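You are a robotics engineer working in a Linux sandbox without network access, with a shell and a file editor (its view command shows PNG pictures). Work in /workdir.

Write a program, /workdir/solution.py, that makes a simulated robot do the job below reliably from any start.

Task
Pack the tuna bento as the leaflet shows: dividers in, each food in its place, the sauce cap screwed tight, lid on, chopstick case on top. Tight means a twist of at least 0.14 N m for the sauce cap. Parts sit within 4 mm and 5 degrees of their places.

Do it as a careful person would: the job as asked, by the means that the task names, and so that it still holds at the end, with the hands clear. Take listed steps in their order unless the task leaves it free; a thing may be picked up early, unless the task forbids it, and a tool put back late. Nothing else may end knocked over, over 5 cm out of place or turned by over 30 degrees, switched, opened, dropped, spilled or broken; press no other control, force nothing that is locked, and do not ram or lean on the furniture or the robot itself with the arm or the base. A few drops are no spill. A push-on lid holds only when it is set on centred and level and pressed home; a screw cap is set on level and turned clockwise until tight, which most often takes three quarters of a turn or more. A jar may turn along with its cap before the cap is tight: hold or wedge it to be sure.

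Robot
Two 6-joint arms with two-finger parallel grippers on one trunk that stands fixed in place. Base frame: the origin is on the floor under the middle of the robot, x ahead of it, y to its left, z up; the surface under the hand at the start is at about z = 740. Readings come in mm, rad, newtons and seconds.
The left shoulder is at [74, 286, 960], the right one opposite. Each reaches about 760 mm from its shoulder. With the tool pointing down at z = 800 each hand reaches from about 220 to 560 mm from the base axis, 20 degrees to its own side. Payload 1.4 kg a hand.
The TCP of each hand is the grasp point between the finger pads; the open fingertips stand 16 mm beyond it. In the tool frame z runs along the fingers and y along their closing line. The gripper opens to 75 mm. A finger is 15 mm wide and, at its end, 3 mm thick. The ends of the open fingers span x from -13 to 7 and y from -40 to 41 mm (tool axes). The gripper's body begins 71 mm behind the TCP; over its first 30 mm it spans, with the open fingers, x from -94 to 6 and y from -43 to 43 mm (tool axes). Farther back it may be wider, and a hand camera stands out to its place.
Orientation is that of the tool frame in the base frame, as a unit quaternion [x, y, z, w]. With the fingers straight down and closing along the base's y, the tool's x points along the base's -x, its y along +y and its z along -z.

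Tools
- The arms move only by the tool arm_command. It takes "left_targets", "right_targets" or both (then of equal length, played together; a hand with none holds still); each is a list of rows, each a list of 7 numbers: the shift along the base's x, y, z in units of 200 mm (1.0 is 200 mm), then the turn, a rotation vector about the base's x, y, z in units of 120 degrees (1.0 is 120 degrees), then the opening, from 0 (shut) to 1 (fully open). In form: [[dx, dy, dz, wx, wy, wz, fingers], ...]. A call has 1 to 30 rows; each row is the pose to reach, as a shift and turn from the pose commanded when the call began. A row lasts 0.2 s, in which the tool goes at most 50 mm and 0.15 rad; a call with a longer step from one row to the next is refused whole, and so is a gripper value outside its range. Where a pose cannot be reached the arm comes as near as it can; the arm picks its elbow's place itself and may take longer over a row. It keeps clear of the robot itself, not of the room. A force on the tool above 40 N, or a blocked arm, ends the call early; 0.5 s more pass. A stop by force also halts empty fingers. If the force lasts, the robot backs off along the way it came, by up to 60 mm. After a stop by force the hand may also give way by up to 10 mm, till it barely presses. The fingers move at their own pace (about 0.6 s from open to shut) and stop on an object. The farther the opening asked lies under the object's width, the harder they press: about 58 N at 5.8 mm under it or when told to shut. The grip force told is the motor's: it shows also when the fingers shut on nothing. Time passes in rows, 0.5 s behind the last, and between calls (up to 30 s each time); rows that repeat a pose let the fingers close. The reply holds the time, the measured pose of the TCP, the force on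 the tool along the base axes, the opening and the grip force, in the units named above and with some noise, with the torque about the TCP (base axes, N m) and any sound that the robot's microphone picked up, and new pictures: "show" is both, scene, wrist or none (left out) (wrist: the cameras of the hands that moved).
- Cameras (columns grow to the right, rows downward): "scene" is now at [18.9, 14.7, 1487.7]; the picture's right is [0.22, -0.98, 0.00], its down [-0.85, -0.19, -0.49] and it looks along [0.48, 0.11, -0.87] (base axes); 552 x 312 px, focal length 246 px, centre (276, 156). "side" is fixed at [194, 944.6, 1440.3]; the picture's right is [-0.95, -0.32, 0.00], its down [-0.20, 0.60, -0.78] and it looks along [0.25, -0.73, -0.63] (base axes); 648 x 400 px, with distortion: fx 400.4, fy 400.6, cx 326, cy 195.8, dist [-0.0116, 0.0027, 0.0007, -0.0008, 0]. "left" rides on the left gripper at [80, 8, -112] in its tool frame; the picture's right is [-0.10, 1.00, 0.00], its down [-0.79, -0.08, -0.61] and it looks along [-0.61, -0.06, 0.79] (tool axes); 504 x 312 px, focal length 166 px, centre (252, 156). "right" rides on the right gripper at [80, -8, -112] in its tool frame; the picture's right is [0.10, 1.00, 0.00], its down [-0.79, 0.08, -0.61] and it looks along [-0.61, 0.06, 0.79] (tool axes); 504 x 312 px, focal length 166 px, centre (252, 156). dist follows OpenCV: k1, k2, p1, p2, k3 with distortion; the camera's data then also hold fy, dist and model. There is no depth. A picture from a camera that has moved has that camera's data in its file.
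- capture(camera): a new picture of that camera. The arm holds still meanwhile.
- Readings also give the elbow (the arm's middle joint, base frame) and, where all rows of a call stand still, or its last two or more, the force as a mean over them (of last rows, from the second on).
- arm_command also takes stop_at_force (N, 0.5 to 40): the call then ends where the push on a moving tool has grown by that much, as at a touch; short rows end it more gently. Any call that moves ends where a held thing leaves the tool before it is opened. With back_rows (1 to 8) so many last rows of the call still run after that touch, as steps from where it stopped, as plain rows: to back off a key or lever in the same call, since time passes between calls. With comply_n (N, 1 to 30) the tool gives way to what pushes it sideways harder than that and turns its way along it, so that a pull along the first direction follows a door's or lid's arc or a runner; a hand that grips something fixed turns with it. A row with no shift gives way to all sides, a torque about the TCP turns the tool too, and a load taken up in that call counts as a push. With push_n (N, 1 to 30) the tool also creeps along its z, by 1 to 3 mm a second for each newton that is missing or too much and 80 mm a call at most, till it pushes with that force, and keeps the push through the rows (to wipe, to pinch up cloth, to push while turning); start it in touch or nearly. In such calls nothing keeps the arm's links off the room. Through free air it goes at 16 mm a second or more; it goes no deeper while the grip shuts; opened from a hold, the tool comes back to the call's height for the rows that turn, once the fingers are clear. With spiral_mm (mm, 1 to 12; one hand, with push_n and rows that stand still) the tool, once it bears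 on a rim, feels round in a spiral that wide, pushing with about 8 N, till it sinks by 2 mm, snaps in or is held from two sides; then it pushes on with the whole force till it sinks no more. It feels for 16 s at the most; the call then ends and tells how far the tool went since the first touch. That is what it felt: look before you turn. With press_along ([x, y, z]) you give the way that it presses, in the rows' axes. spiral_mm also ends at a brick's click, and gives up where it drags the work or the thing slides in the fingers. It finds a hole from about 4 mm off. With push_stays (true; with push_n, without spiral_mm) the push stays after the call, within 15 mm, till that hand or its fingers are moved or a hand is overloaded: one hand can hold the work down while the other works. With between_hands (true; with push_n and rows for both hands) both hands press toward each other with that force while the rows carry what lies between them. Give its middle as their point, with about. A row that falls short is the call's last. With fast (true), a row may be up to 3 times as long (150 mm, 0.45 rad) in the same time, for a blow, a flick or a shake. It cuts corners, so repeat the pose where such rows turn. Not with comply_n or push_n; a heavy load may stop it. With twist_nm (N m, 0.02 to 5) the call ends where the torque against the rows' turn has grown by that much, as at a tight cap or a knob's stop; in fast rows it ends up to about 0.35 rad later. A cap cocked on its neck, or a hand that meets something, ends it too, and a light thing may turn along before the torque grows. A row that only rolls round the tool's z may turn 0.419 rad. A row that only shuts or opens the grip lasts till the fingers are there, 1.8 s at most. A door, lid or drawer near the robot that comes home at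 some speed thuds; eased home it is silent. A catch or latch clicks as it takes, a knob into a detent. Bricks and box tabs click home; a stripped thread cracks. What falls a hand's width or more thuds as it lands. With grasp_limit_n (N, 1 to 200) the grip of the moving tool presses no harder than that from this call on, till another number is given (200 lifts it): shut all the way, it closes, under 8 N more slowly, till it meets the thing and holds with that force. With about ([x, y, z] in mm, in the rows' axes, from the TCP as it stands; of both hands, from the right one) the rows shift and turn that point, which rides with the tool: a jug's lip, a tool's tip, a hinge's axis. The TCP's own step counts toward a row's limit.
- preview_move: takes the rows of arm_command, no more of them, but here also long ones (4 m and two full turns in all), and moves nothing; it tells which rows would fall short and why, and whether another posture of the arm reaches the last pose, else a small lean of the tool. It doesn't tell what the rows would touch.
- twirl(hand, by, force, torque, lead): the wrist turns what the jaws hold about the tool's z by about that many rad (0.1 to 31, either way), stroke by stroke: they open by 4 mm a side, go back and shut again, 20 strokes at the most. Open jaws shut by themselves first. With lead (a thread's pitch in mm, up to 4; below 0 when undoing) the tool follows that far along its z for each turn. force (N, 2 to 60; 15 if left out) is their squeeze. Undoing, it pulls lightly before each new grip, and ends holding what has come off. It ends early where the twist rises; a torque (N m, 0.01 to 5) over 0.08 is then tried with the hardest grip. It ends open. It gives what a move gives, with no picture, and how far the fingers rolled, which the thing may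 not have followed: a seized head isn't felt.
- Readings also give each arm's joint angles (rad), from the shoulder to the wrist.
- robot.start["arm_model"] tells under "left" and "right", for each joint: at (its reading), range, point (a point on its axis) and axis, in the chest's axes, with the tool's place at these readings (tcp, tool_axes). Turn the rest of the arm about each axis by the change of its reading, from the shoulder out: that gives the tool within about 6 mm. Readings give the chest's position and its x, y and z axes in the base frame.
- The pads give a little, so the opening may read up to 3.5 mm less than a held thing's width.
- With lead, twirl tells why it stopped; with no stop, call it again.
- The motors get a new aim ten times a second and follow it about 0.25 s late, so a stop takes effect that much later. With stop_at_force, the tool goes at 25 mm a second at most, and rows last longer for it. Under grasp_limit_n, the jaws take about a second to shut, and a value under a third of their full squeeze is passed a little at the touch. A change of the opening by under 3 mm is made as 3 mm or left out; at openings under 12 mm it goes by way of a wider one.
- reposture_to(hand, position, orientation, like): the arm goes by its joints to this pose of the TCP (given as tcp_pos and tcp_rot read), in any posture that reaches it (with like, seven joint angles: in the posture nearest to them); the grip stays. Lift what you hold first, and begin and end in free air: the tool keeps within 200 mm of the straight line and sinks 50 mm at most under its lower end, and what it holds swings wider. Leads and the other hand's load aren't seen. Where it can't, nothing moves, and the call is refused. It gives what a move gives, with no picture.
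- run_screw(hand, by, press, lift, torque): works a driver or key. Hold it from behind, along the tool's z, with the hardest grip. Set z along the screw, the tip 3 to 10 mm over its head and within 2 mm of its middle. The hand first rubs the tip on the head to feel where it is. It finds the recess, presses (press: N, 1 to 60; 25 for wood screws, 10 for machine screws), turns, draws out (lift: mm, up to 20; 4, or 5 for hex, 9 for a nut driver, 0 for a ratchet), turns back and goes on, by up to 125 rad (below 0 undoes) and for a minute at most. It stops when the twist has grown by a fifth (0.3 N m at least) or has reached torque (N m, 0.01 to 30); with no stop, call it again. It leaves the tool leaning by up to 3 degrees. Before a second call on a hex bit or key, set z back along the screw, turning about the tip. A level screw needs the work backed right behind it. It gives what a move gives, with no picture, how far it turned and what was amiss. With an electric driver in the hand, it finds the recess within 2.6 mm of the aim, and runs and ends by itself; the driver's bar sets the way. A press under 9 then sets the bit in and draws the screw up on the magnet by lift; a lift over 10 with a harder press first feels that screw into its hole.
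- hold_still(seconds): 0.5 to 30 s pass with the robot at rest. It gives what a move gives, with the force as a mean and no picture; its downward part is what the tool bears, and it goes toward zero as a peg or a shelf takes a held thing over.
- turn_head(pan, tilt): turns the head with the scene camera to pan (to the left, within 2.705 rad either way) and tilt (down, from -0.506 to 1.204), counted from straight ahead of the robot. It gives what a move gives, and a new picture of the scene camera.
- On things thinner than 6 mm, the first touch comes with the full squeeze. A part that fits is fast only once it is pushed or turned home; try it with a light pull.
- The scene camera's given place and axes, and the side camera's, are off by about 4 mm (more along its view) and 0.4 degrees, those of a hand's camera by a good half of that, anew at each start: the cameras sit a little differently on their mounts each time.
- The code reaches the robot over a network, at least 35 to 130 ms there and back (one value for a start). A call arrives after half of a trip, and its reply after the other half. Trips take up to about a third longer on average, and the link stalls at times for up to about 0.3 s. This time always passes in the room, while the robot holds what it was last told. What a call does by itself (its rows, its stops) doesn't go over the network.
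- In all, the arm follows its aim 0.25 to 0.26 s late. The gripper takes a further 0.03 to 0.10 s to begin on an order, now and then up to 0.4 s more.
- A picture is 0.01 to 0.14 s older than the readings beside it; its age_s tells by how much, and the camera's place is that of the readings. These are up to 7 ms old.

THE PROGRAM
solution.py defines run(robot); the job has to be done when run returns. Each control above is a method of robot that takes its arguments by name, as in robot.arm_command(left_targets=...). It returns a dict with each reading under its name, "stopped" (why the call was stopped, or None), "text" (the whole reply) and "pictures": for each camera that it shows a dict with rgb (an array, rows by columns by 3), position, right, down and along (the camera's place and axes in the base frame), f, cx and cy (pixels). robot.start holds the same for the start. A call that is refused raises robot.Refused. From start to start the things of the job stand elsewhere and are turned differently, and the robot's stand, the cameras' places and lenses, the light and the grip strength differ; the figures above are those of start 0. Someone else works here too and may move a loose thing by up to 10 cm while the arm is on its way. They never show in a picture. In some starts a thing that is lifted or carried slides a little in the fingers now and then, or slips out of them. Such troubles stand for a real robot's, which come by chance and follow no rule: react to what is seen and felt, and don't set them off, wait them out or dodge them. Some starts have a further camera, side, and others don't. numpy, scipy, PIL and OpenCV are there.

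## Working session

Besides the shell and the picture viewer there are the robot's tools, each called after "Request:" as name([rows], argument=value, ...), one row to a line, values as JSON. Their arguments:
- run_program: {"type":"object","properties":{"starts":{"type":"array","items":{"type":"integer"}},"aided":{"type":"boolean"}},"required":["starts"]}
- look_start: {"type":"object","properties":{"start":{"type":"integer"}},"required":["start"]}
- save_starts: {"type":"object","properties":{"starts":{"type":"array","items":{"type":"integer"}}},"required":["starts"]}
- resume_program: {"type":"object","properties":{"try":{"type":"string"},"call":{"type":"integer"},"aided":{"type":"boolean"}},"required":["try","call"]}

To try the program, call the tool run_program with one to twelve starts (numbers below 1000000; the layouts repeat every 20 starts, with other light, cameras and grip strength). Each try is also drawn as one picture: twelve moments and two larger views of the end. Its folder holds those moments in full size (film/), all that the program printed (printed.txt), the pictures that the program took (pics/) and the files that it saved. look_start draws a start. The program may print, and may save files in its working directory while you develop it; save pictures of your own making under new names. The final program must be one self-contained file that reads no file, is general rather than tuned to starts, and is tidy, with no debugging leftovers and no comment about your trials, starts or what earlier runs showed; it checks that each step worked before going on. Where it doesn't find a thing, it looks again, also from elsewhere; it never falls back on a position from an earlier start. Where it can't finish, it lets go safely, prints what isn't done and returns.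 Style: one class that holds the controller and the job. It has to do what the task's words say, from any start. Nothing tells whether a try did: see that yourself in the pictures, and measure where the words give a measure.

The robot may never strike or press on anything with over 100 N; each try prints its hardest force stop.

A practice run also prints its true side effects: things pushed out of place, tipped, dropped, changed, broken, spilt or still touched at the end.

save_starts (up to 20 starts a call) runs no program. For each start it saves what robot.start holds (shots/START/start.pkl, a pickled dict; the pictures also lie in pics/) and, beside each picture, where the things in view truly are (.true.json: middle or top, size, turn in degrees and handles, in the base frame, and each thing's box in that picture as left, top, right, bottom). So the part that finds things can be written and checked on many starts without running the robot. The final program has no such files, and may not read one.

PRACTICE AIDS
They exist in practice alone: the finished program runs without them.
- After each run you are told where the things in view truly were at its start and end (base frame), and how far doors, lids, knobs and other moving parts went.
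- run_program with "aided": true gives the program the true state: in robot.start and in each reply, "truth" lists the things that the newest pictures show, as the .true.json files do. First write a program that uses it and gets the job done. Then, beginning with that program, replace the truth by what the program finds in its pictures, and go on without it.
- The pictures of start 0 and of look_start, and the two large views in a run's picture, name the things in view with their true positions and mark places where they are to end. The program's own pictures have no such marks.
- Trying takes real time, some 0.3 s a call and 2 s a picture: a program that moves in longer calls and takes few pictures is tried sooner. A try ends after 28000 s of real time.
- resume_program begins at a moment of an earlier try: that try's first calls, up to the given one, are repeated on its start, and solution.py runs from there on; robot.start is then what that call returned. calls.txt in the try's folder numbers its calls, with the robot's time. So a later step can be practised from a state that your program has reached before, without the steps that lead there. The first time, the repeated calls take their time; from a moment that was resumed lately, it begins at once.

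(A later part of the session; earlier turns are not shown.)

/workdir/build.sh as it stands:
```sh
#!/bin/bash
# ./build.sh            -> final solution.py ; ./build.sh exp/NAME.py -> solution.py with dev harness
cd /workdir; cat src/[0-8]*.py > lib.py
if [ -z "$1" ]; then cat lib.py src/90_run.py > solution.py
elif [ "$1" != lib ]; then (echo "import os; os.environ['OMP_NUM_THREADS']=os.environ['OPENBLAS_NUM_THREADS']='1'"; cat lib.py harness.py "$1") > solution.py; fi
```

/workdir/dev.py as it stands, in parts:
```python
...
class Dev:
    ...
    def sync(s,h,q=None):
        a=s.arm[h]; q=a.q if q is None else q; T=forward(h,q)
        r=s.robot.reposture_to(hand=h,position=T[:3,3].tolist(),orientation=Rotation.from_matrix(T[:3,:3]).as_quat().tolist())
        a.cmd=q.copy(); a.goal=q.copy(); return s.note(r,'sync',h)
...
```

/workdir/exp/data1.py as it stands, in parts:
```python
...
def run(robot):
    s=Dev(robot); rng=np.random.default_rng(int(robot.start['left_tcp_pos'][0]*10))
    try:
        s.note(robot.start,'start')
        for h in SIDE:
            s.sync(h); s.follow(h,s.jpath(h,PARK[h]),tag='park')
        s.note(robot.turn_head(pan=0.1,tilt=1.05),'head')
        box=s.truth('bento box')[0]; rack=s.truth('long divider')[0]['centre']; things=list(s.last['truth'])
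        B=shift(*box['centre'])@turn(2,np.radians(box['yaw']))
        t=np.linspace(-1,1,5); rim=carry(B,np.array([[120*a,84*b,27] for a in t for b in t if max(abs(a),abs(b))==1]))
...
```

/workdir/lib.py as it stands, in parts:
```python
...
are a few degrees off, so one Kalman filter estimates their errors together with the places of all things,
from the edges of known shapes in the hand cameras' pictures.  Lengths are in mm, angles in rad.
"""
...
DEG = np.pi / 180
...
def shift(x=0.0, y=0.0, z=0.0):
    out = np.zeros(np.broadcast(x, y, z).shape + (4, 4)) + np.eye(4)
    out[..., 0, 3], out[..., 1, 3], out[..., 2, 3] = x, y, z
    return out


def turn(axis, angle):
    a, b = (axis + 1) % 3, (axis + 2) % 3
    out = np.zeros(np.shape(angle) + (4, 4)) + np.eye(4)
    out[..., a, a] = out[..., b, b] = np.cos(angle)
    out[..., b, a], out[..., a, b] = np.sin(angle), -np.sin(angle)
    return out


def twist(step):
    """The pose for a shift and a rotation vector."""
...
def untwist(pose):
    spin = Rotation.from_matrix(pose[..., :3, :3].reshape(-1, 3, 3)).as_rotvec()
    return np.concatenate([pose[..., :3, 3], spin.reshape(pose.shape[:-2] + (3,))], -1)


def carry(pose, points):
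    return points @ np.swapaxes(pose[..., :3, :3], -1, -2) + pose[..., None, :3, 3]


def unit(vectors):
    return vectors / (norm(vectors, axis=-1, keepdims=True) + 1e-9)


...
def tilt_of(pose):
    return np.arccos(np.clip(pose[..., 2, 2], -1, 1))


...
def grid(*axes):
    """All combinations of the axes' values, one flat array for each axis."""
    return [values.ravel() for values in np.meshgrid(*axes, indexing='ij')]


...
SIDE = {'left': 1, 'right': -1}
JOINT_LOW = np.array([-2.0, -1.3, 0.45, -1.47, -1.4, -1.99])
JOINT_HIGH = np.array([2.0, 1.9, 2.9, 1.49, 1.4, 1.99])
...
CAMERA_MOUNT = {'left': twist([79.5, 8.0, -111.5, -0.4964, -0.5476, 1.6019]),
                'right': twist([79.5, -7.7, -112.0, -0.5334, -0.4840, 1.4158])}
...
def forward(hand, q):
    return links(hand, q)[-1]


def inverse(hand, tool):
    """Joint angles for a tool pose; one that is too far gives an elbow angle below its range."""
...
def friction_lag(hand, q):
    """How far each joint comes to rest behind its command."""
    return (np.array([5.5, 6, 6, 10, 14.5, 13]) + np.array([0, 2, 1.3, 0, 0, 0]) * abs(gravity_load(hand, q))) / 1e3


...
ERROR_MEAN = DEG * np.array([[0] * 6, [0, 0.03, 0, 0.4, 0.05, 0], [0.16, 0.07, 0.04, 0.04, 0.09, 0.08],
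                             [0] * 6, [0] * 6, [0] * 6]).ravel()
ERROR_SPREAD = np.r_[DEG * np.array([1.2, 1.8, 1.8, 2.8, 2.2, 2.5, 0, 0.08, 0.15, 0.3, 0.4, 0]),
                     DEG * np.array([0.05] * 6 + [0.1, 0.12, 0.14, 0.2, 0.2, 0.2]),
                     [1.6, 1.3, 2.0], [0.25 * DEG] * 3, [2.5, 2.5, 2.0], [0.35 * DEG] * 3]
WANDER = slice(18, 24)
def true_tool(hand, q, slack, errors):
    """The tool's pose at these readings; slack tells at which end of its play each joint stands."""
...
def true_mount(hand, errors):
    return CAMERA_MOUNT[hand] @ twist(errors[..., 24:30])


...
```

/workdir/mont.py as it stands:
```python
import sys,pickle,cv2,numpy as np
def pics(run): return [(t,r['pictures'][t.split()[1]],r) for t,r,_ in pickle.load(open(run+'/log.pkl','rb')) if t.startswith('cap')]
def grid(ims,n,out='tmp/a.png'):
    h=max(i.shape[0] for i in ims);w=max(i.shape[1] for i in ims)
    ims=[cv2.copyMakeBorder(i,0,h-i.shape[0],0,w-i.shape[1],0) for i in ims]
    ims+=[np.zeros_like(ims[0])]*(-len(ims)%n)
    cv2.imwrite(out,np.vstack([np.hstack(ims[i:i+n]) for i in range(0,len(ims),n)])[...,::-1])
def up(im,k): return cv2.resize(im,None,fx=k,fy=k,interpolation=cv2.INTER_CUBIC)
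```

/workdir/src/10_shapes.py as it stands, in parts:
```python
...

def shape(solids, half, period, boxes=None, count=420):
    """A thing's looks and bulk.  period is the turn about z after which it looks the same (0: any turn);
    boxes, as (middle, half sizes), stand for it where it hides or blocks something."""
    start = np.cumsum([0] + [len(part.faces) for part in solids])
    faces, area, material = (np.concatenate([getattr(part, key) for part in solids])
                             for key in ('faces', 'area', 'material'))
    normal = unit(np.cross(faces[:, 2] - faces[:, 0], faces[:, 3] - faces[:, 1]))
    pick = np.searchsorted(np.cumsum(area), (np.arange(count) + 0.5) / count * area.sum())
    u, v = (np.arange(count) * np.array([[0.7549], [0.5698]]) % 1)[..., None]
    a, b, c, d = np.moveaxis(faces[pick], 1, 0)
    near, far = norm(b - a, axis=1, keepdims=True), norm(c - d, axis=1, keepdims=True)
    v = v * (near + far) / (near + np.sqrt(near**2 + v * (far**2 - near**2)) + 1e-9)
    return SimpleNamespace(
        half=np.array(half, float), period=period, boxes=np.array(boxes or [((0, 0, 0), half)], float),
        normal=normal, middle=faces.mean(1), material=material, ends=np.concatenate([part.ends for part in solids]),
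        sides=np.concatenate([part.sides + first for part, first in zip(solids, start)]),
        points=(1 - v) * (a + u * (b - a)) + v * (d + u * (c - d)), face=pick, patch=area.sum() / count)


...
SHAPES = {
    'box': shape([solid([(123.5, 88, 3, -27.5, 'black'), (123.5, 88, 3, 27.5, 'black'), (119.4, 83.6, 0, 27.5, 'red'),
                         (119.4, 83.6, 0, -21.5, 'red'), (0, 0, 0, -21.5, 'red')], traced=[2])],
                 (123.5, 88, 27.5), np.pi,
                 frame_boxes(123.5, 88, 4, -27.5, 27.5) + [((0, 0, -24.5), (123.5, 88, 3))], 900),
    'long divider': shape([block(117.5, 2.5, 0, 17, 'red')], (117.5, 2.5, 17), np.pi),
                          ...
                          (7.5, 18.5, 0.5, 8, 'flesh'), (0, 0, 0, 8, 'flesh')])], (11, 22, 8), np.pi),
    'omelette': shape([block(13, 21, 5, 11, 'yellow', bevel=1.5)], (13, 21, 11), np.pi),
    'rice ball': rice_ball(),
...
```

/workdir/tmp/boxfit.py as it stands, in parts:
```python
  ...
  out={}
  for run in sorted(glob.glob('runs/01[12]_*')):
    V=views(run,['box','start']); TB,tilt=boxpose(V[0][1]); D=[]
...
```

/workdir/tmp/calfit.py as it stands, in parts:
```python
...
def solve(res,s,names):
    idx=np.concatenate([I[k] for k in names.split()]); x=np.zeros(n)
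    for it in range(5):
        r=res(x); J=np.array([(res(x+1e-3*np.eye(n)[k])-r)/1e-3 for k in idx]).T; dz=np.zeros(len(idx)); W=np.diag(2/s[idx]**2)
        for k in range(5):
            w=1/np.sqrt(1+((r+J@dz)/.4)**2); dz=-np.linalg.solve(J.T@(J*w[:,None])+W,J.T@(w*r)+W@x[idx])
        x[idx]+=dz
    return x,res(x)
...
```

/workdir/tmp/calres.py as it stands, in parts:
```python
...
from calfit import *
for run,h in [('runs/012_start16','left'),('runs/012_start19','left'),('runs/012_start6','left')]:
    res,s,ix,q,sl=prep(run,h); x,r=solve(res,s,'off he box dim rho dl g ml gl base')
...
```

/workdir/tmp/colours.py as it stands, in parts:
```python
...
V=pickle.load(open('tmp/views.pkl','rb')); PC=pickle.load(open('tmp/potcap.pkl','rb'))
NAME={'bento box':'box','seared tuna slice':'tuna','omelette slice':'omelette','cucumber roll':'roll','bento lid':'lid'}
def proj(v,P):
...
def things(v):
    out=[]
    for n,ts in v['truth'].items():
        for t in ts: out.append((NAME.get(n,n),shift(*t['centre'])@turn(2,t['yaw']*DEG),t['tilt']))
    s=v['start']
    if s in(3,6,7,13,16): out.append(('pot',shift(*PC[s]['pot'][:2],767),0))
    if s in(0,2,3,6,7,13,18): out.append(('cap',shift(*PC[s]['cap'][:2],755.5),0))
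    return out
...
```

View /workdir/tmp/a.png

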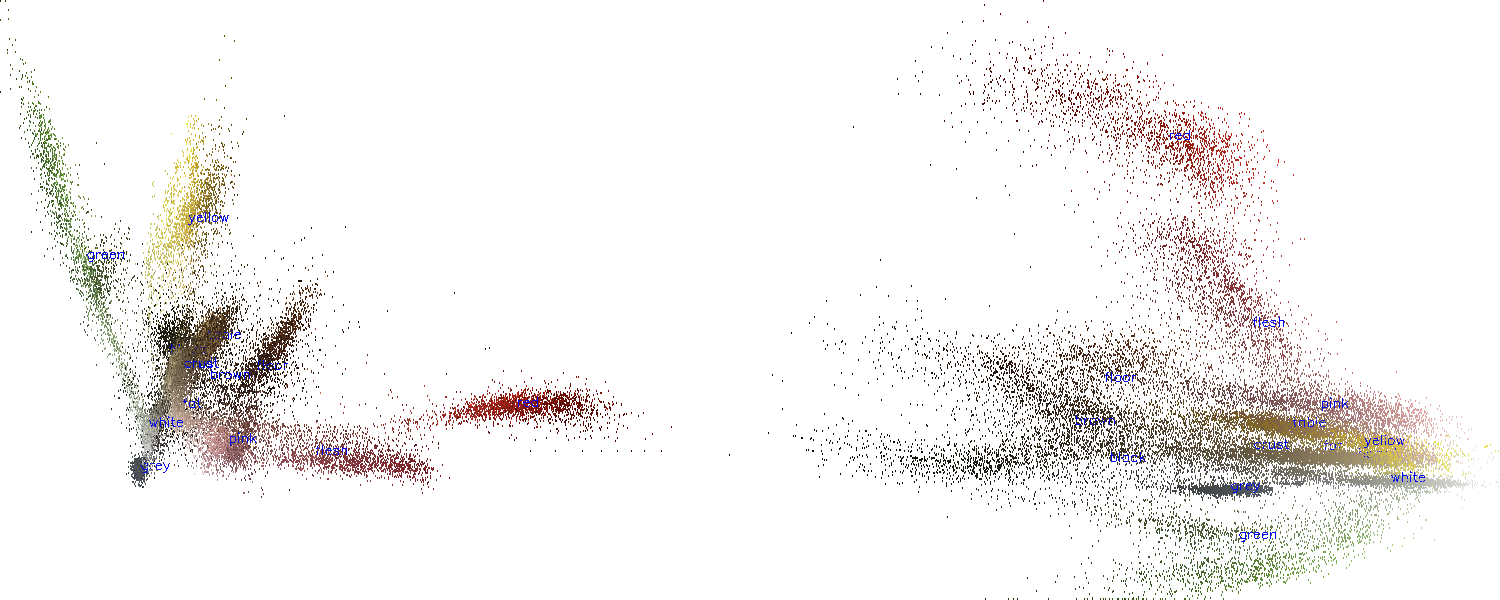

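```bash
cd /workdir; python - <<'E'
import re
s=open('src/10_shapes.py').read()
s=re.sub(r"MATERIALS = \[.*?\]\n",'''# Colour of each material as brightness, red over green and green over blue (see colour_features, times 100):
# means, spreads and the three correlations.
COLOURS = {
    'board': (0, 3.4, 7.6, 16, 0.7, 0.9, -0.4, -0.3, 0.6),
    'table': (-24, 8.3, 10.1, 18, 1.3, 1.2, -0.6, -0.35, 0.7),
    'floor': (-115, 17, 9, 25, 4, 2, -0.3, -0.2, 0.8),
    'grey': (-45, 0, 0.5, 35, 1.3, 2, -0.2, -0.2, 0.6),
    'red': (-77, 52, 4, 28, 7, 1.2, -0.65, 0, 0.26),
    'black': (-130, 1.5, 6, 40, 2, 4, 0, -0.5, 0.4),
    'brown': (-115, 10, 6, 30, 4.5, 3, -0.7, -0.4, 0.3),
    'flesh': (-45, 28, -0.7, 22, 7, 1.3, -0.85, 0.4, -0.5),
    'fat': (15, 6, 3.3, 20, 1.8, 1.3, -0.5, -0.3, 0),
    'crust': (-75, 10, 11, 30, 2.8, 2.8, -0.7, -0.8, 0.7),
    'yellow': (-3, 5.5, 21, 26, 2.4, 3.5, -0.78, -0.2, 0.5),
    'white': (15, 0, 2, 22, 0.9, 1.5, -0.37, -0.59, -0.1),
    'green': (-41, -9.7, 19, 30, 4.6, 7, 0.3, -0.41, -0.9),
    'pink': (-10, 11, 0.7, 28, 2.1, 1.5, -0.57, -0.31, -0.16),
}
MATERIALS = list(COLOURS)
''',s,flags=re.S,count=1)
s=s.replace("def shape(solids, half, period, boxes=None, count=420):","def shape(solids, half, period, boxes=None, count=360, lined=False):")
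s=s.replace("boxes, as (middle, half sizes), stand for it where it hides or blocks something.\"\"\"","boxes, as (middle, half sizes), stand for it where it hides or blocks something.  Behind the edges of a\n    lined shape lies its own lining.\"\"\"")
s=s.replace("half=np.array(half, float), period=period, boxes","half=np.array(half, float), period=period, lined=lined, boxes")
s=s.replace("(123.5, 88, 3))], 900),","(123.5, 88, 3))], 900, True),")
open('src/10_shapes.py','w').write(s)
E
cat > src/15_vision.py <<'E'
# ---------------------------------------------------------------- pictures

LEVELS = 44
OPPONENT = np.array([[0.7, -0.7, 0], [0.4, 0.4, -0.8], [0.23, 0.23, 0.23]], np.float32)


def colour_features(rgb):
    total = rgb.sum(-1) + 30
    return 100 * np.stack([np.log(total / 480), (rgb[..., 0] - rgb[..., 1]) / total,
                           (rgb[..., 1] - rgb[..., 2]) / total], -1)


def colour_table():
    """For each material and colour bin: from 1 (looks like it) to -1 (looks like something else)."""
    level = (np.arange(LEVELS) + 0.5)**2 * 400 / LEVELS**2
    features = colour_features(np.c_[tuple(grid(level, level, level))])
    fits = []
    for values in COLOURS.values():
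        mean, spread, (ya, yb, ab) = np.reshape(values, (3, 3))
        cov = np.outer(spread, spread) * [[1, ya, yb], [ya, 1, ab], [yb, ab, 1]] + np.diag([0, 0.4, 0.4])
        away = features - mean
        fits.append(-4 * np.log1p((away @ inv(cov) * away).sum(1) / 5) - np.log(np.linalg.det(cov)) / 2)
    fits = np.array(fits)
    rivals = [np.delete(fits, k, 0).max(0).clip(-13) for k in range(len(fits))]
    return np.clip((fits - rivals + 1.2) / 2.5, -1, 1).astype(np.float32)


LIKENESS = colour_table()


def board_balance(rgb):
    """Gains that give the board its usual hue, or None where too little of it is in the picture."""
    pixels = rgb[::4, ::4].reshape(-1, 3) + 1.0
    pixels = pixels[(pixels[:, 1] > 1.1 * pixels.mean()) & (pixels[:, 0] < 252)]
    hue = pixels / pixels[:, 1:2] / [1.105, 1, 0.765]
    hue = hue[(abs(hue[:, 0] - 1) < 0.09) & (abs(hue[:, 2] - 1) < 0.13)]
    return 1 / np.median(hue, 0) if len(hue) > 350 else None


def make_view(picture, gains):
    rgb = picture['rgb'].astype(np.float32)
    rgb *= (gains * 105 / rgb.mean()).astype(np.float32)
    level = np.minimum(np.sqrt(cv2.GaussianBlur(rgb, (0, 0), 0.5) / 400) * LEVELS, LEVELS - 1).astype(np.int32)
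    pose = shift(*picture['position'])
    pose[:3, :3] = Rotation.from_matrix(np.c_[picture['right'], picture['down'], picture['along']]).as_matrix()
    return SimpleNamespace(pose=pose, hand=None, f=picture['f'], centre=np.array([picture['cx'], picture['cy']]) - 0.5,
                           bins=(level[..., 0] * LEVELS + level[..., 1]) * LEVELS + level[..., 2],
                           colour=cv2.GaussianBlur(rgb @ OPPONENT.T, (0, 0), 0.6),
                           free=np.ones(rgb.shape[:2], np.uint8))


def project(view, points):
    """Pixels of points given in the camera's frame."""
    return points[..., :2] / np.maximum(points[..., 2:], 1) * view.f + view.centre


def look_up(view, pixels):
    """Colour bins at these pixels, and whether the pixels show the room rather than the hand."""
    rows, columns = view.free.shape
    u, v = np.moveaxis((pixels + 0.5).astype(np.int32), -1, 0)
    inside = (u > 0) & (u < columns - 1) & (v > 0) & (v < rows - 1)
    index = np.where(inside, v * columns + u, 0)
    return view.bins.ravel()[index], inside & (view.free.ravel()[index] > 0)


def mask_hand(view, opening):
    """Marks the pixels that the view's own fingers and gripper cover."""
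    to_camera = inv(CAMERA_MOUNT[view.hand])
    parts = [finger[(finger[:, 2] <= top) & (finger[:, 2] >= top - 30)]
             for finger in finger_points(opening, 6) for top in (16, -2, -26, -44)]
    for part in parts + [np.c_[tuple(grid([-94, 8], [-48, 48], [-69, -101]))]]:
        hull = cv2.convexHull(project(view, carry(to_camera, part)).round().astype(np.int32))
        cv2.fillConvexPoly(view.free, hull, 0)
        cv2.polylines(view.free, [hull], True, 0, 7)


def hidden(eye, points, blocks):
    """Which points lie behind one of the blocks, which are (inverse poses, half sizes)."""
    into, half = blocks
    if not len(half):
        return np.zeros(len(points), bool)
    start = carry(into, eye[None])
    ray = carry(into, points) - start + 1e-9
    enter, leave = (-np.sign(ray) * half[:, None] - start) / ray, (np.sign(ray) * half[:, None] - start) / ray
    enter, leave = enter.max(-1), leave.min(-1)
    return ((enter < leave) & (enter > 0) & (enter < 1 - 2.5 / norm(ray, axis=-1))).any(0)


def agreement(view, shape, poses, blocks):
    """How many pixels speak for each pose less those against it, and how many pixels the shape covers in view.

    poses and blocks are in the camera's frame; what is hidden is judged at the first pose.
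    """
    points = carry(poses[0], shape.points)
    keep = (shape.normal[shape.face] @ poses[0, :3, :3].T * unit(points)).sum(1) < 0.45
    keep[keep] = ~hidden(np.zeros(3), points[keep], blocks)
    if shape.lined:
        keep &= ~hidden(inv(poses[0])[:3, 3], shape.points, (shift(*-shape.boxes[:, 0].T), shape.boxes[:, 1] - 1))
    poses, face = poses.astype(np.float32), shape.face[keep]
    points = carry(poses, shape.points[keep].astype(np.float32))
    normals = shape.normal[face].astype(np.float32) @ np.swapaxes(poses[:, :3, :3], 1, 2)
    bins, seen = look_up(view, project(view, points))
    cover = np.maximum(-np.einsum('pnk,pnk->pn', normals, points), 0) / np.maximum(points[..., 2], 30)**3
    cover = cover * (seen & (points[..., 2] > 30)) * shape.patch * view.f**2
    return (cover * LIKENESS[shape.material[face], bins]).sum(1), cover.sum(1)


def search(sights, shape, pose, cov, rng, rounds=5, count=160):
    """The pose near this one (cov: in the shape's own frame) that the colours speak for most.

    sights are (view, pose from the frame of `pose` to the camera's, blocks).  Returns the pose, the agreeing
    area in square mm, averaged over the views, and the share of the visible area that agrees.
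    """
    def rate(steps):
        poses = pose @ twist(steps)
        rated = np.array([agreement(view, shape, to_camera @ poses, blocks) for view, to_camera, blocks in sights])
        return np.tensordot(pixel_area, rated, 1) / max(1, (rated[:, 1, 0] > 0).sum())

    pixel_area = np.array([(max((to_camera @ pose)[2, 3], 30) / view.f)**2 for view, to_camera, _ in sights])
    size = 4 * np.prod(np.sort(shape.half)[1:])
    root = np.linalg.cholesky(cov + 1e-10 * np.eye(6))
    mean, spread = np.zeros(6), 1.3 * np.eye(6)
    for _ in range(rounds):
        draws = np.vstack([mean, mean + rng.standard_normal((count, 6)) @ spread.T])
        merit = 40 * rate(draws @ root.T)[0] / size - (draws**2).sum(1) / 2
        best = draws[np.argsort(-merit)[:count // 10]]
        mean = np.average(best, 0, np.linspace(1, 0.1, len(best)))
        spread = np.linalg.cholesky(np.cov(best.T) + 0.1 * spread @ spread.T)
    area, cover = rate((root @ mean)[None])[:, 0]
    return pose @ twist(root @ mean), area, area / max(cover, 0.15 * size)


def edge_points(view, shape, pose, blocks):
    """Points along the edges that show at this pose, their normals in the picture, and the faces on either side."""
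    facing = ((inv(pose)[:3, 3] - shape.middle) * shape.normal).sum(1) > 0
    sides = np.where(facing[shape.sides[:, :1]], shape.sides, shape.sides[:, ::-1])
    crease = facing[sides[:, 1]] | shape.lined
    shows = facing[sides[:, 0]] & (~crease | (np.diff(shape.material[sides])[:, 0] != 0))
    length = np.cumsum(norm(shape.ends[:, 1] - shape.ends[:, 0], axis=1) * shows)
    count = int(np.clip(length[-1] / 2, 2, 240))
    along = (np.arange(count) + 0.5) / count * length[-1]
    edge = np.searchsorted(length, along)
    tangent = unit(shape.ends[edge, 1] - shape.ends[edge, 0])
    points = shape.ends[edge, 1] - tangent * (length[edge] - along)[:, None]
    seen = carry(pose, points)
    pixels = project(view, seen)
    normal = unit(project(view, carry(pose, points + tangent)) - pixels)[:, ::-1] * [1, -1]
    inward = project(view, carry(pose, points + unit(shape.middle[sides[edge, 0]] - points))) - pixels
    normal *= -np.sign((inward * normal).sum(1, keepdims=True))
    keep = look_up(view, pixels)[1] & (seen[:, 2] > 30) & ~hidden(np.zeros(3), seen, blocks)
    return points[keep], pixels[keep], normal[keep], shape.material[sides[edge[keep]]], crease[edge[keep]]


def find_edges(view, shape, pixels, normal, materials, crease, reach):
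    """Offset of the picture's edge along each normal, and its weight.

    The materials' likeness tells roughly where the edge is; the steepest change of colour tells exactly.
    """
    steps = np.arange(-reach - 3, reach + 3.01, 0.5)
    line = (pixels[:, None] + normal[:, None] * steps[:, None]).astype(np.float32)
    bins, seen = look_up(view, line)
    belongs = np.where(crease[:, None], (LIKENESS[materials[:, :1], bins] - LIKENESS[materials[:, 1:], bins]) / 2,
                       LIKENESS[np.unique(shape.material)[:, None, None], bins].max(0))
    drop = sum(belongs[:, 6 - k:len(steps) - 6 - k] - belongs[:, 6 + k:len(steps) - 6 + k] for k in (1, 2, 3, 4)) / 8
    rows = np.arange(len(pixels))[:, None]
    rough = (drop * (1 - 0.3 * (steps[6:-6] / reach)**2)).argmax(1)[:, None] + 6
    colour = cv2.remap(view.colour, line[..., 0], line[..., 1], cv2.INTER_CUBIC, borderMode=cv2.BORDER_REPLICATE)
    near = colour[rows, rough + np.arange(-6, 7)]
    profile = (near * unit(near[:, 2:5].sum(1) - near[:, 8:11].sum(1))[:, None]).sum(-1)
    slope = profile[:, :-4] - profile[:, 4:]
    peak = slope[:, 1:-1].argmax(1)[:, None] + 1
    before, top, after = slope[rows, peak + [-1, 0, 1]].T
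    offset = steps[rough + peak - 4][:, 0] + (before - after) / 4 / np.minimum(before - 2 * top + after, -1e-3)
    good = (top > 4) & (top >= np.maximum(before, after)) & seen[rows, rough + [-3, 3]].all(1)
    good &= drop[rows, rough - 6][:, 0] > 0.25
    return np.where(good, offset, 0), good / (0.3 + 5 / np.maximum(top, 1))**2


def fit_edges(view, shape, pose, cov, blocks, reaches=(4, 3, 2, 2)):
    """Fits the shape's edges, starting from a pose (camera frame) that is known within cov.

    Returns the pose that the edges alone ask for, its information matrix and the share of edge points found.
    A seventh unknown takes up how much blur widens the outline.
    """
    prior = np.zeros((7, 7))
    prior[:6, :6], prior[6, 6] = inv(cov + 1e-8 * np.eye(6)), 1 / 0.45**2
    state = np.zeros(7)
    for reach in reaches:
        now = pose @ twist(state[:6])
        points, pixels, normal, materials, crease = edge_points(view, shape, now, blocks)
        if len(points) < 12:
            return pose, np.zeros((6, 6)), 0.0
        offset, weight = find_edges(view, shape, pixels, normal, materials, crease, reach)
        seen = carry(now, points)
        pull = np.c_[normal, -(normal * seen[:, :2]).sum(1) / seen[:, 2]] * view.f / seen[:, 2:] @ now[:3, :3]
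        slopes = np.c_[pull, np.cross(points, pull), ~crease | shape.lined]
        wanted = offset + slopes[:, :6] @ state[:6]
        for _ in range(4):
            miss = wanted - slopes @ state
            weighted = slopes.T * weight * min(1, 60 / len(points)) / (1 + (miss / (0.25 * reach))**2)
            info, force = weighted @ slopes, weighted @ wanted
            state = np.linalg.solve(info + prior, force)
    share = np.mean((weight > 0) & (abs(wanted - slopes @ state) < 0.9))
    blur = info[:6, 6] / (info[6, 6] + prior[6, 6])
    info, force = info[:6, :6] - np.outer(blur, info[6, :6]), force[:6] - blur * force[6]
    return pose @ twist(np.linalg.solve(info + 1e-3 * prior[:6, :6], force + 1e-3 * prior[:6, :6] @ state[:6])), \
        info, share


E
cat > src/20_class.py <<'E'
# ---------------------------------------------------------------- the controller and the job

KINDS = (['box', 'lid', 'case', 'long divider'] + ['short divider'] * 2 + ['tuna'] * 3 + ['omelette'] * 2
         + ['rice ball'] * 2 + ['ginger cup', 'bean cup'] + ['roll'] * 2 + ['pot', 'cap'])
PARKED = {'left': np.array([1.25, -0.15, 1.5, 1.4, 0, 0]), 'right': np.array([-0.15, -0.4, 1.3, 1.4, 0, 0])}
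JOINT_LEVER = np.array([400, 450, 450, 250, 180, 120])


class BentoPacker:
    def __init__(self, robot):
        self.robot = robot
        self.rng = np.random.default_rng(0)
        self.arms = {hand: SimpleNamespace(q=None, goal=None, command=None, slack=np.zeros(6), width=75.0,
                                           opening=75.0, errors=ERROR_MEAN.copy(), rows=np.arange(36) + 36 * k)
                     for k, hand in enumerate(SIDE)}
        self.things = [SimpleNamespace(kind=kind, shape=SHAPES.get(kind), pose=None, hand=None,
                                       rows=np.arange(6) + 72 + 6 * k) for k, kind in enumerate(KINDS)]
        self.box, self.lid, self.case = self.things[:3]
        self.pot, self.cap = self.things[-2:]
        self.cov = np.diag(np.r_[ERROR_SPREAD, ERROR_SPREAD, np.zeros(6 * len(KINDS))]**2)
        self.gains = {}
        self.take_readings(robot.start)

    # ------------------------------------------------------------ moving the arms

    def take_readings(self, reply):
        for hand, arm in self.arms.items():
            angles, side = reply[hand + '_joint angles'], SIDE[hand]
            tool = forward(hand, [-side * angles[0], angles[1], angles[3], angles[4],
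                                  side * (angles[5] - np.pi / 2), side * angles[6]])
            tool[:3, 3] = reply[hand + '_tcp_pos']
            self.joints_moved(arm, inverse(hand, tool))
            arm.width = reply[hand + '_width']
        return reply

    def joints_moved(self, arm, q):
        """Follows the joints' play; the wandering part of the errors is forgotten with the way covered."""
        if arm.q is not None:
            moved = np.sign(q - arm.q) * np.maximum(abs(q - arm.q) - 0.0015, 0)
            arm.slack = np.clip(arm.slack + moved / 0.003, -1, 1)
            kept, rows = np.exp(-norm(moved) / 0.6 - 0.2 * np.minimum(abs(moved) / 0.01, 1)), arm.rows[WANDER]
            arm.errors[WANDER] *= kept
            self.cov[rows] *= kept[:, None]
            self.cov[:, rows] *= kept
            self.cov[rows, rows] += (1 - kept**2) * ERROR_SPREAD[WANDER]**2
        arm.q = q

    def tool(self, hand):
        arm = self.arms[hand]
        return true_tool(hand, arm.q, arm.slack, arm.errors)

    def joints_for(self, hand, tools):
        """The readings at which the tool truly has these poses, coming from where the arm is."""
        arm, q = self.arms[hand], inverse(hand, tools)
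        for _ in range(3):
            slack = np.clip(arm.slack + (q - arm.q) / 0.006, -1, 1)
            q = inverse(hand, forward(hand, q) @ inv(true_tool(hand, q, slack, arm.errors)) @ tools)
        return q

    def regain_command(self, hand):
        """Rows count from the commanded pose, which is unknown at the start and after a stop: set it anew."""
        arm = self.arms[hand]
        q = np.clip(arm.q, JOINT_LOW, JOINT_HIGH)
        tool = forward(hand, q)
        arm.command, arm.goal = q, q
        try:
            self.take_readings(self.robot.reposture_to(hand=hand, position=tool[:3, 3].tolist(),
                                                       orientation=Rotation.from_matrix(tool[:3, :3]).as_quat().tolist()))
        except self.robot.Refused:
            arm.command = arm.q

    def play(self, hand, commands, opening=None, **options):
        """Runs the arm through these joint commands; returns the last reply, or None if it was stopped."""
        arm = self.arms[hand]
        if arm.command is None:
            self.regain_command(hand)
        arm.opening = arm.opening if opening is None else float(np.clip(opening, 0, 75))
        dense = [arm.command]
        for q in commands:
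            step = untwist(inv(forward(hand, dense[-1])) @ forward(hand, q))
            count = int(max(norm(step[:3]) / 44, norm(step[3:]) / 0.135, abs(q - dense[-1]).max() / 0.15)) + 1
            dense += list(np.linspace(dense[-1], q, count + 1)[1:])
        for first in range(1, len(dense), 30):
            start, tools = forward(hand, arm.command), forward(hand, dense[first:first + 30])
            rows = np.c_[(tools - start)[:, :3, 3] / 200, untwist(tools @ inv(start))[:, 3:] / (120 * DEG),
                         np.full(len(tools), arm.opening / 75)]
            reply = self.take_readings(self.robot.arm_command(**{hand + '_targets': rows.tolist()}, **options))
            arm.command = dense[first + len(tools) - 1]
            if reply['stopped'] or any('out of reach' in key for key in reply):
                for each in self.arms.values():
                    each.command, each.goal = None, each.q
                return None
        return reply

    def follow(self, hand, path, opening=None, rest=2, **options):
        """Follows a path of readings, each joint led by as much as friction holds it back."""
        arm = self.arms[hand]
        if arm.command is None:
            self.regain_command(hand)
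        path = np.vstack([arm.goal, path])
        lag = friction_lag(hand, path)
        lead, commands = np.clip((arm.command - arm.goal) / lag[0], -1, 1), []
        for k in range(1, len(path)):
            lead = np.clip(lead + (path[k] - path[k - 1]) / 0.004, -1, 1)
            commands.append(path[k] + lead * lag[k])
        arm.goal = path[-1]
        return self.play(hand, commands + commands[-1:] * rest, opening, **options)

    def sweep(self, hand, goal):
        """A path by the joints from where the arm is, which slows down towards its end."""
        start = self.arms[hand].q if self.arms[hand].command is None else self.arms[hand].goal
        step = untwist(inv(forward(hand, start)) @ forward(hand, goal))
        count = max(norm(step[:3]) / 34, norm(step[3:]) / 0.11, abs(goal - start).max() / 0.11, 1)
        share = np.r_[np.linspace(0, 1 - 0.5 / count, int(count) + 2)[1:], 1 - 0.15 / count, 1]
        return start + share[:, None] * (goal - start)

    def settle(self, hand, goal, tolerance=0.7, tries=5):
        """Works the joints up to these readings against their friction."""
        arm = self.arms[hand]
        for attempt in range(tries):
            miss = untwist(inv(forward(hand, goal)) @ forward(hand, arm.q))
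            if arm.command is None or max(norm(miss[:3]), norm(miss[3:]) * 125) < tolerance:
                break
            way, held, lag = goal - arm.q, arm.command - arm.q, friction_lag(hand, goal)
            lead = np.where(held * way > 0, np.maximum(abs(held) + 0.001 * attempt, 0.8 * lag), 0.85 * lag)
            command = np.where(abs(way) * JOINT_LEVER > 0.45 * tolerance, goal + np.sign(way) * lead, arm.command)
            self.play(hand, [command] * 3)
        arm.goal = goal

E
cat > src/25_track.py <<'E'
    # ------------------------------------------------------------ seeing

    def view_of(self, camera, picture):
        balance = board_balance(picture['rgb'])
        if balance is not None:
            self.gains[camera] = (self.gains.get(camera, balance) * 3 + balance) / 4
        view = make_view(picture, self.gains.get(camera, np.ones(3)))
        if camera in self.arms:
            arm = self.arms[camera]
            self.joints_moved(arm, inverse(camera, view.pose @ inv(CAMERA_MOUNT[camera])))
            view.hand, view.q, view.slack = camera, arm.q, arm.slack
            mask_hand(view, arm.width)
        return view

    def picture(self, camera):
        return self.view_of(camera, self.robot.capture(camera=camera)['pictures'][camera])

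    def camera(self, view):
        if view.hand is None:
            return view.pose
        errors = self.arms[view.hand].errors
        return true_tool(view.hand, view.q, view.slack, errors) @ true_mount(view.hand, errors)

    def where(self, thing):
        """A held thing's pose is kept in the tool's frame."""
        return thing.pose if thing.hand is None else self.tool(thing.hand) @ thing.pose

    def blocks(self, frame=np.eye(4), without=()):
        """The boxes that stand for all known things but these, in this frame."""
        known = [thing for thing in self.things if thing.pose is not None and all(thing is not x for x in without)]
        into = [shift(*-thing.shape.boxes[:, 0].T) @ inv(self.where(thing)) @ frame for thing in known]
        return (np.concatenate(into + [np.zeros((0, 4, 4))]),
                np.concatenate([thing.shape.boxes[:, 1] for thing in known] + [np.zeros((0, 3))]))

    def sights(self, views, thing):
        return [(view, inv(self.camera(view)), self.blocks(self.camera(view), [thing])) for view in views]

    def spread(self, thing, pose, sideways, up, tilt, yaw):
        """Covariance in a thing's own frame, from spreads along and about the room's axes."""
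        yaw = yaw if thing.shape.period or tilt_of(pose) > 1 else 0
        axes = np.kron(np.eye(2), pose[:3, :3])
        return axes.T @ np.diag(np.square([sideways, sideways, up, tilt, tilt, yaw])) @ axes

    def assume(self, thing, pose, cov, hand=None):
        """Starts a thing's estimate afresh."""
        thing.pose, thing.hand = pose, hand
        self.cov[thing.rows], self.cov[:, thing.rows] = 0, 0
        self.cov[np.ix_(thing.rows, thing.rows)] = cov

    def loosen(self, thing, sideways, up=0.0, tilt=0.0, yaw=0.0):
        self.cov[np.ix_(thing.rows, thing.rows)] += self.spread(thing, self.where(thing), sideways, up, tilt, yaw)

    def expect(self, view, thing, change=np.zeros(42)):
        """The thing's pose in the camera's frame, and its slopes by the arm's errors and the thing's pose."""
        changes = change + np.vstack([np.zeros(42), 1e-5 * np.eye(42)])
        errors = self.arms[view.hand].errors + changes[:, :36]
        camera = true_mount(view.hand, errors)
        if thing.hand is None:
            camera = true_tool(view.hand, view.q, view.slack, errors) @ camera
        poses = inv(camera) @ thing.pose @ twist(changes[:, 36:])
        return poses[0], untwist(inv(poses[0]) @ poses[1:]).T / 1e-5

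    def fuse(self, view, thing, seen, info, limit):
        """Kalman update with a pose seen by a hand's camera; refused if it surprises by more than limit."""
        rows = np.r_[self.arms[view.hand].rows, thing.rows]
        noise = np.diag(np.square([0.15] * 3 + [0.2 / thing.shape.half.max()] * 3))
        change = np.zeros(len(self.cov))
        for _ in range(3):
            expected, slopes = self.expect(view, thing, change[rows])
            news = untwist(inv(expected) @ seen) + slopes @ change[rows]
            shared = self.cov[:, rows] @ slopes.T
            trust = np.linalg.solve(np.eye(6) + info @ (slopes @ shared[rows] + noise), info)
            change = shared @ trust @ news
        if news @ trust @ news > limit:
            return False
        self.cov -= shared @ trust @ shared.T
        self.cov = (self.cov + self.cov.T) / 2
        for arm in self.arms.values():
            arm.errors = arm.errors + change[arm.rows]
        for other in self.things:
            if other.pose is not None:
                other.pose = other.pose @ twist(change[other.rows])
        return True

    def observe(self, view, thing, limit=35):
        """Looks for the thing where it is expected and takes in what the view shows; False if it isn't there."""
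        rows = np.r_[self.arms[view.hand].rows, thing.rows]
        pose, slopes = self.expect(view, thing)
        cov = slopes @ self.cov[np.ix_(rows, rows)] @ slopes.T
        blocks = self.blocks(self.camera(view), [thing])
        if thing.hand and self.arms[view.hand].width > 18:
            view = SimpleNamespace(**{**vars(view), 'free': np.ones_like(view.free)})
        blur = np.sqrt(np.trace(cov[:3, :3]) + np.trace(cov[3:, 3:]) * thing.shape.half.max()**2)
        start, _, share = search([(view, np.eye(4), blocks)], thing.shape, pose, cov, self.rng,
                                 int(np.clip(2 * np.log(blur), 0, 7)))
        if blur > 8:
            cov = cov * (8 / blur)**2 + np.diag(np.square([1.5] * 3 + [0.015] * 3))
        seen, info, found = fit_edges(view, thing.shape, start, 4 * cov, blocks,
                                      (8, 5, 3, 2, 2) if thing.shape.half.max() > 50 and blur > 4 else (3, 2, 2))
        return share > 0.2 and found > 0.3 and self.fuse(view, thing, seen, info, limit)

E
./build.sh lib
cat > tmp/off.py <<'E'
import os; os.environ['OMP_NUM_THREADS']=os.environ['OPENBLAS_NUM_THREADS']='1'
import sys,pickle,glob,time; sys.path.insert(0,'/workdir')
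from lib import *; import lib
from mont import grid as mgrid,up
np.set_printoptions(precision=2,suppress=True,linewidth=190)
NAME={'bento box':'box','seared tuna slice':'tuna','omelette slice':'omelette','cucumber roll':'roll','bento lid':'lid'}
def tpose(t): return shift(*t['centre'])@turn(2,t['yaw']*DEG)
def load(run):
    L=pickle.load(open(run+'/log.pkl','rb')); s=BentoPacker(SimpleNamespace(start=L[0]['r'])); tr={}
    for t in L[0]['r']['truth']: tr.setdefault(NAME.get(t['name'],t['name']),[]).append(t)
    return L,s,tr
def replay(L,s):
    for e in L[1:]:
        if 'left_tcp_pos' in e['r']: s.take_readings(e['r'])
        for c,p in (e['r'].get('pictures') or {}).items():
            v=s.view_of(c,p); v.rgb=p['rgb']; yield e['tag'],v
def draw(im,v,shape,M,k=1,col=(0,255,255)):
    pts,px,n,_,_=edge_points(v,shape,M,(np.zeros((0,4,4)),np.zeros((0,3))))
    for p in px: cv2.circle(im,tuple(((p+.5)*k-.5).round().astype(int)),0 if k<4 else 1,col,-1)
E
cat > tmp/t1.py <<'E'
from off import *
ims=[]
for run in sorted(glob.glob('runs/01[12]_*')):
    L,s,tr=load(run); B=tpose(tr['box'][0]); s.assume(s.box,B@shift(4,-5,1)@turn(2,.03),s.spread(s.box,B,7,3,.025,.05)); out={'left':[],'right':[]}; t0=time.time()
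    for tag,v in replay(L,s):
        if tag!='box': continue
        M0,_=s.expect(v,s.box); ok=s.observe(v,s.box); M1,_=s.expect(v,s.box); c=np.c_[tuple(grid([-100,100],[-70,70],[27]))]
        out[v.hand].append('%.1f'%norm(carry(M0,c)-carry(M1,c),axis=1).mean() if ok else 'X')
        if not ok and len(ims)<9: im=v.rgb.copy(); draw(im,v,s.box.shape,M1); ims.append(im)
    print(run[-7:],*out['left'],'|',*out['right'],untwist(inv(B)@s.box.pose)*[1,1,1,57,57,57],round(time.time()-t0,1))
if ims: mgrid(ims,3)
E
cd tmp; cd ..; PYTHONPATH=tmp python tmp/t1.py
```

```text
Traceback (most recent call last):
  File "/workdir/tmp/t1.py", line 1, in <module>
    from off import *
  File "/workdir/tmp/off.py", line 3, in <module>
    from lib import *; import lib
    ^^^^^^^^^^^^^^^^^
  File "/workdir/lib.py", line 9, in <module>
    import cv2
ModuleNotFoundError: No module named 'cv2'
```

```bash
cd /workdir; python tmp/t1.py
```

```text
_start0 12.8 3.7 12.7 3.7 1.5 3.1 3.4 2.2 1.2 3.1 2.5 2.5 3.2 1.9 1.7 2.6 1.9 2.4 | 11.0 4.3 1.2 0.6 1.7 2.4 2.2 0.9 1.0 2.7 0.6 2.6 [ 4.1   7.88 -0.56  0.26 -2.56 -0.17] 1.3
_start9 26.8 6.6 3.1 1.2 4.6 2.9 1.3 0.5 1.3 1.1 2.0 X 1.9 1.1 2.2 0.8 0.6 1.0 | 28.8 8.2 2.3 1.7 1.2 1.1 2.1 3.2 1.6 1.1 1.1 2.6 [-3.96 -6.99 -0.68  0.36 -0.01 -0.09] 1.2
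start11 10.0 14.1 2.6 5.0 4.2 0.6 0.4 1.8 1.6 3.5 0.7 1.3 1.0 1.2 1.0 1.8 1.6 0.6 | 45.5 6.6 0.7 10.1 1.6 1.5 1.1 0.3 2.3 1.2 1.2 0.9 [16.05 -4.52 -1.34  2.48  0.19  1.79] 1.2
start13 22.2 6.7 6.5 1.8 8.9 1.1 1.6 1.9 1.5 2.5 1.3 1.0 1.7 3.0 0.3 2.7 0.5 1.7 | 20.1 11.4 2.6 1.7 1.1 2.3 1.4 0.9 1.9 0.8 2.3 2.6 [-4.56 -1.02 -2.06 -0.5   2.23  0.03] 1.2
start16 23.3 7.2 5.4 2.9 1.2 0.9 2.2 2.1 1.4 2.0 1.3 1.1 0.7 1.1 2.4 1.7 1.6 1.2 | 23.5 4.2 1.5 1.8 2.5 4.3 2.7 1.1 1.0 1.1 2.6 1.0 [10.92  5.12 -3.42 -0.24  0.02 -1.02] 1.2
start18 15.4 7.1 2.6 4.1 4.9 4.0 1.9 1.2 3.8 3.7 3.9 2.2 2.4 1.0 1.7 2.2 2.2 0.7 | [ 4.27 -9.89 -1.44 -0.45 -0.09 -0.06] 0.7
start19 7.5 5.9 2.1 2.3 4.1 1.9 3.5 1.5 0.7 0.8 1.2 2.0 2.0 0.3 1.5 2.5 2.5 2.8 | 18.4 3.5 3.8 2.0 1.2 1.8 4.0 2.4 1.6 1.1 1.5 1.3 [ 8.36 -4.54 -4.54 -0.79 -0.44 -0.22] 1.2
_start2 9.2 13.1 3.2 3.9 1.9 2.9 2.5 0.8 1.4 1.4 0.5 1.2 0.5 2.9 0.9 0.5 1.1 1.1 | 18.0 5.4 2.9 2.9 1.0 1.2 1.2 2.0 0.3 2.3 0.9 0.9 [ 2.07  5.86 -2.59  0.72 -2.6  -1.22] 1.2
_start3 20.9 2.3 8.4 4.2 2.0 X 4.2 0.8 1.1 1.2 4.4 1.0 1.5 2.2 1.0 1.5 0.7 11.4 | 25.9 2.5 9.7 5.1 6.0 1.8 2.2 2.2 1.1 2.7 1.0 2.2 [ -6.7  -14.43   2.6   -0.9    0.33   0.46] 1.2
_start5 19.8 5.7 4.6 2.9 2.2 1.1 2.1 1.5 2.3 1.8 2.2 3.1 2.3 1.4 0.5 0.8 1.2 2.2 | 20.9 2.5 4.2 3.1 6.6 2.7 2.3 1.1 3.8 1.5 3.3 3.3 [-1.68  2.64 -2.78 -3.12  0.22  0.77] 1.2
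_start6 26.1 13.9 4.3 1.6 3.1 2.0 1.7 2.0 0.5 3.0 5.7 2.3 0.2 1.7 2.0 1.3 1.2 2.7 | 42.7 24.5 5.0 21.6 8.0 4.0 7.1 11.4 7.0 7.3 3.5 6.0 [11.99  3.   -1.02 -0.84  0.25 -1.75] 1.2
_start7 24.1 7.2 3.4 4.6 3.1 5.9 6.0 1.7 2.6 1.3 1.0 2.4 1.6 1.6 0.6 2.2 1.9 1.5 | 21.1 6.3 1.7 2.2 3.4 3.2 6.1 3.2 4.6 1.6 0.7 2.5 [-4.68  1.25 -4.2   0.54  0.48  0.24] 1.2
```

```bash
cd /workdir; python - <<'E'
s=open('src/25_track.py').read()
s=s.replace("info @ (slopes @ shared[rows] + noise), info)","info @ (1.01 * slopes @ shared[rows] + noise), info)")
open('src/25_track.py','w').write(s)
E
./build.sh lib; cat > tmp/t2.py <<'E'
from off import *
ims=[]
for run,hand,idx in (('runs/012_start6','right',range(6)),('runs/012_start3','left',(5,17,10))):
    L,s,tr=load(run); B=tpose(tr['box'][0]); s.assume(s.box,B@shift(4,-5,1)@turn(2,.03),s.spread(s.box,B,7,3,.025,.05)); k=0
    for tag,v in replay(L,s):
        if tag!='box': continue
        M0,_=s.expect(v,s.box); ok=s.observe(v,s.box); M1,_=s.expect(v,s.box)
        if v.hand==hand:
            if k in idx: im=v.rgb.copy(); im[v.free==0]//=2; im[v.free==0,2]+=60; draw(im,v,s.box.shape,M0,1,(0,0,255)); draw(im,v,s.box.shape,M1); ims.append(im)
            k+=1
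mgrid(ims,3)
E
python tmp/t2.py; python tmp/t1.py >tmp/o.txt; python tmp/t2.py; cut -c1-220 tmp/o.txt | sed 's/.*|/|/'
```

```text
| 10.9 4.2 1.9 0.7 1.8 2.5 2.0 0.8 1.0 2.8 0.7 2.7 [ 4.23  7.85 -0.7   0.25 -2.58 -0.16] 1.1
| 28.4 8.2 2.6 1.6 1.6 1.2 2.1 3.3 1.9 1.1 1.0 2.4 [-4.28 -6.74 -0.56  0.35 -0.01 -0.12] 1.2
| 45.1 6.7 0.6 10.4 1.7 1.5 1.0 0.5 2.2 1.2 1.6 0.9 [15.85 -4.58 -1.16  2.47  0.21  1.79] 1.1
| 19.8 11.2 3.6 1.8 1.4 2.4 1.4 1.1 1.9 0.8 2.3 2.7 [-4.58 -1.05 -2.06 -0.51  2.23  0.03] 1.2
| 23.2 3.9 1.4 1.7 2.5 4.2 2.6 0.8 0.8 1.0 2.5 0.9 [10.9   5.03 -3.29 -0.25  0.   -1.  ] 1.2
| [ 3.99 -9.74 -1.5  -0.41 -0.1  -0.02] 0.6
| 18.4 3.2 3.8 1.9 1.3 1.9 3.8 2.5 1.5 1.1 1.4 1.2 [ 8.25 -4.43 -4.39 -0.78 -0.44 -0.2 ] 1.2
| 18.0 5.4 3.7 2.8 1.3 1.2 1.3 2.0 0.2 2.2 1.0 1.0 [ 2.    5.98 -2.39  0.72 -2.6  -1.23] 1.1
| 25.4 2.4 9.1 5.6 5.9 1.8 2.4 2.3 1.0 2.7 0.8 2.2 [ -7.62 -15.05   2.77  -0.89   0.37   0.56] 1.1
| 20.9 2.4 4.6 3.6 7.0 3.3 2.4 1.3 3.9 1.6 3.5 3.4 [-1.71  2.6  -2.9  -3.15  0.21  0.77] 1.1
| 42.1 24.7 3.2 22.6 8.4 4.9 6.7 11.1 7.0 7.4 3.4 5.9 [12.25  2.94 -1.01 -0.81  0.27 -1.77] 1.2
| 20.6 6.3 1.8 1.9 4.8 3.3 5.8 3.5 4.6 1.6 0.7 2.5 [-4.55  1.34 -3.96  0.54  0.45  0.25] 1.1
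```

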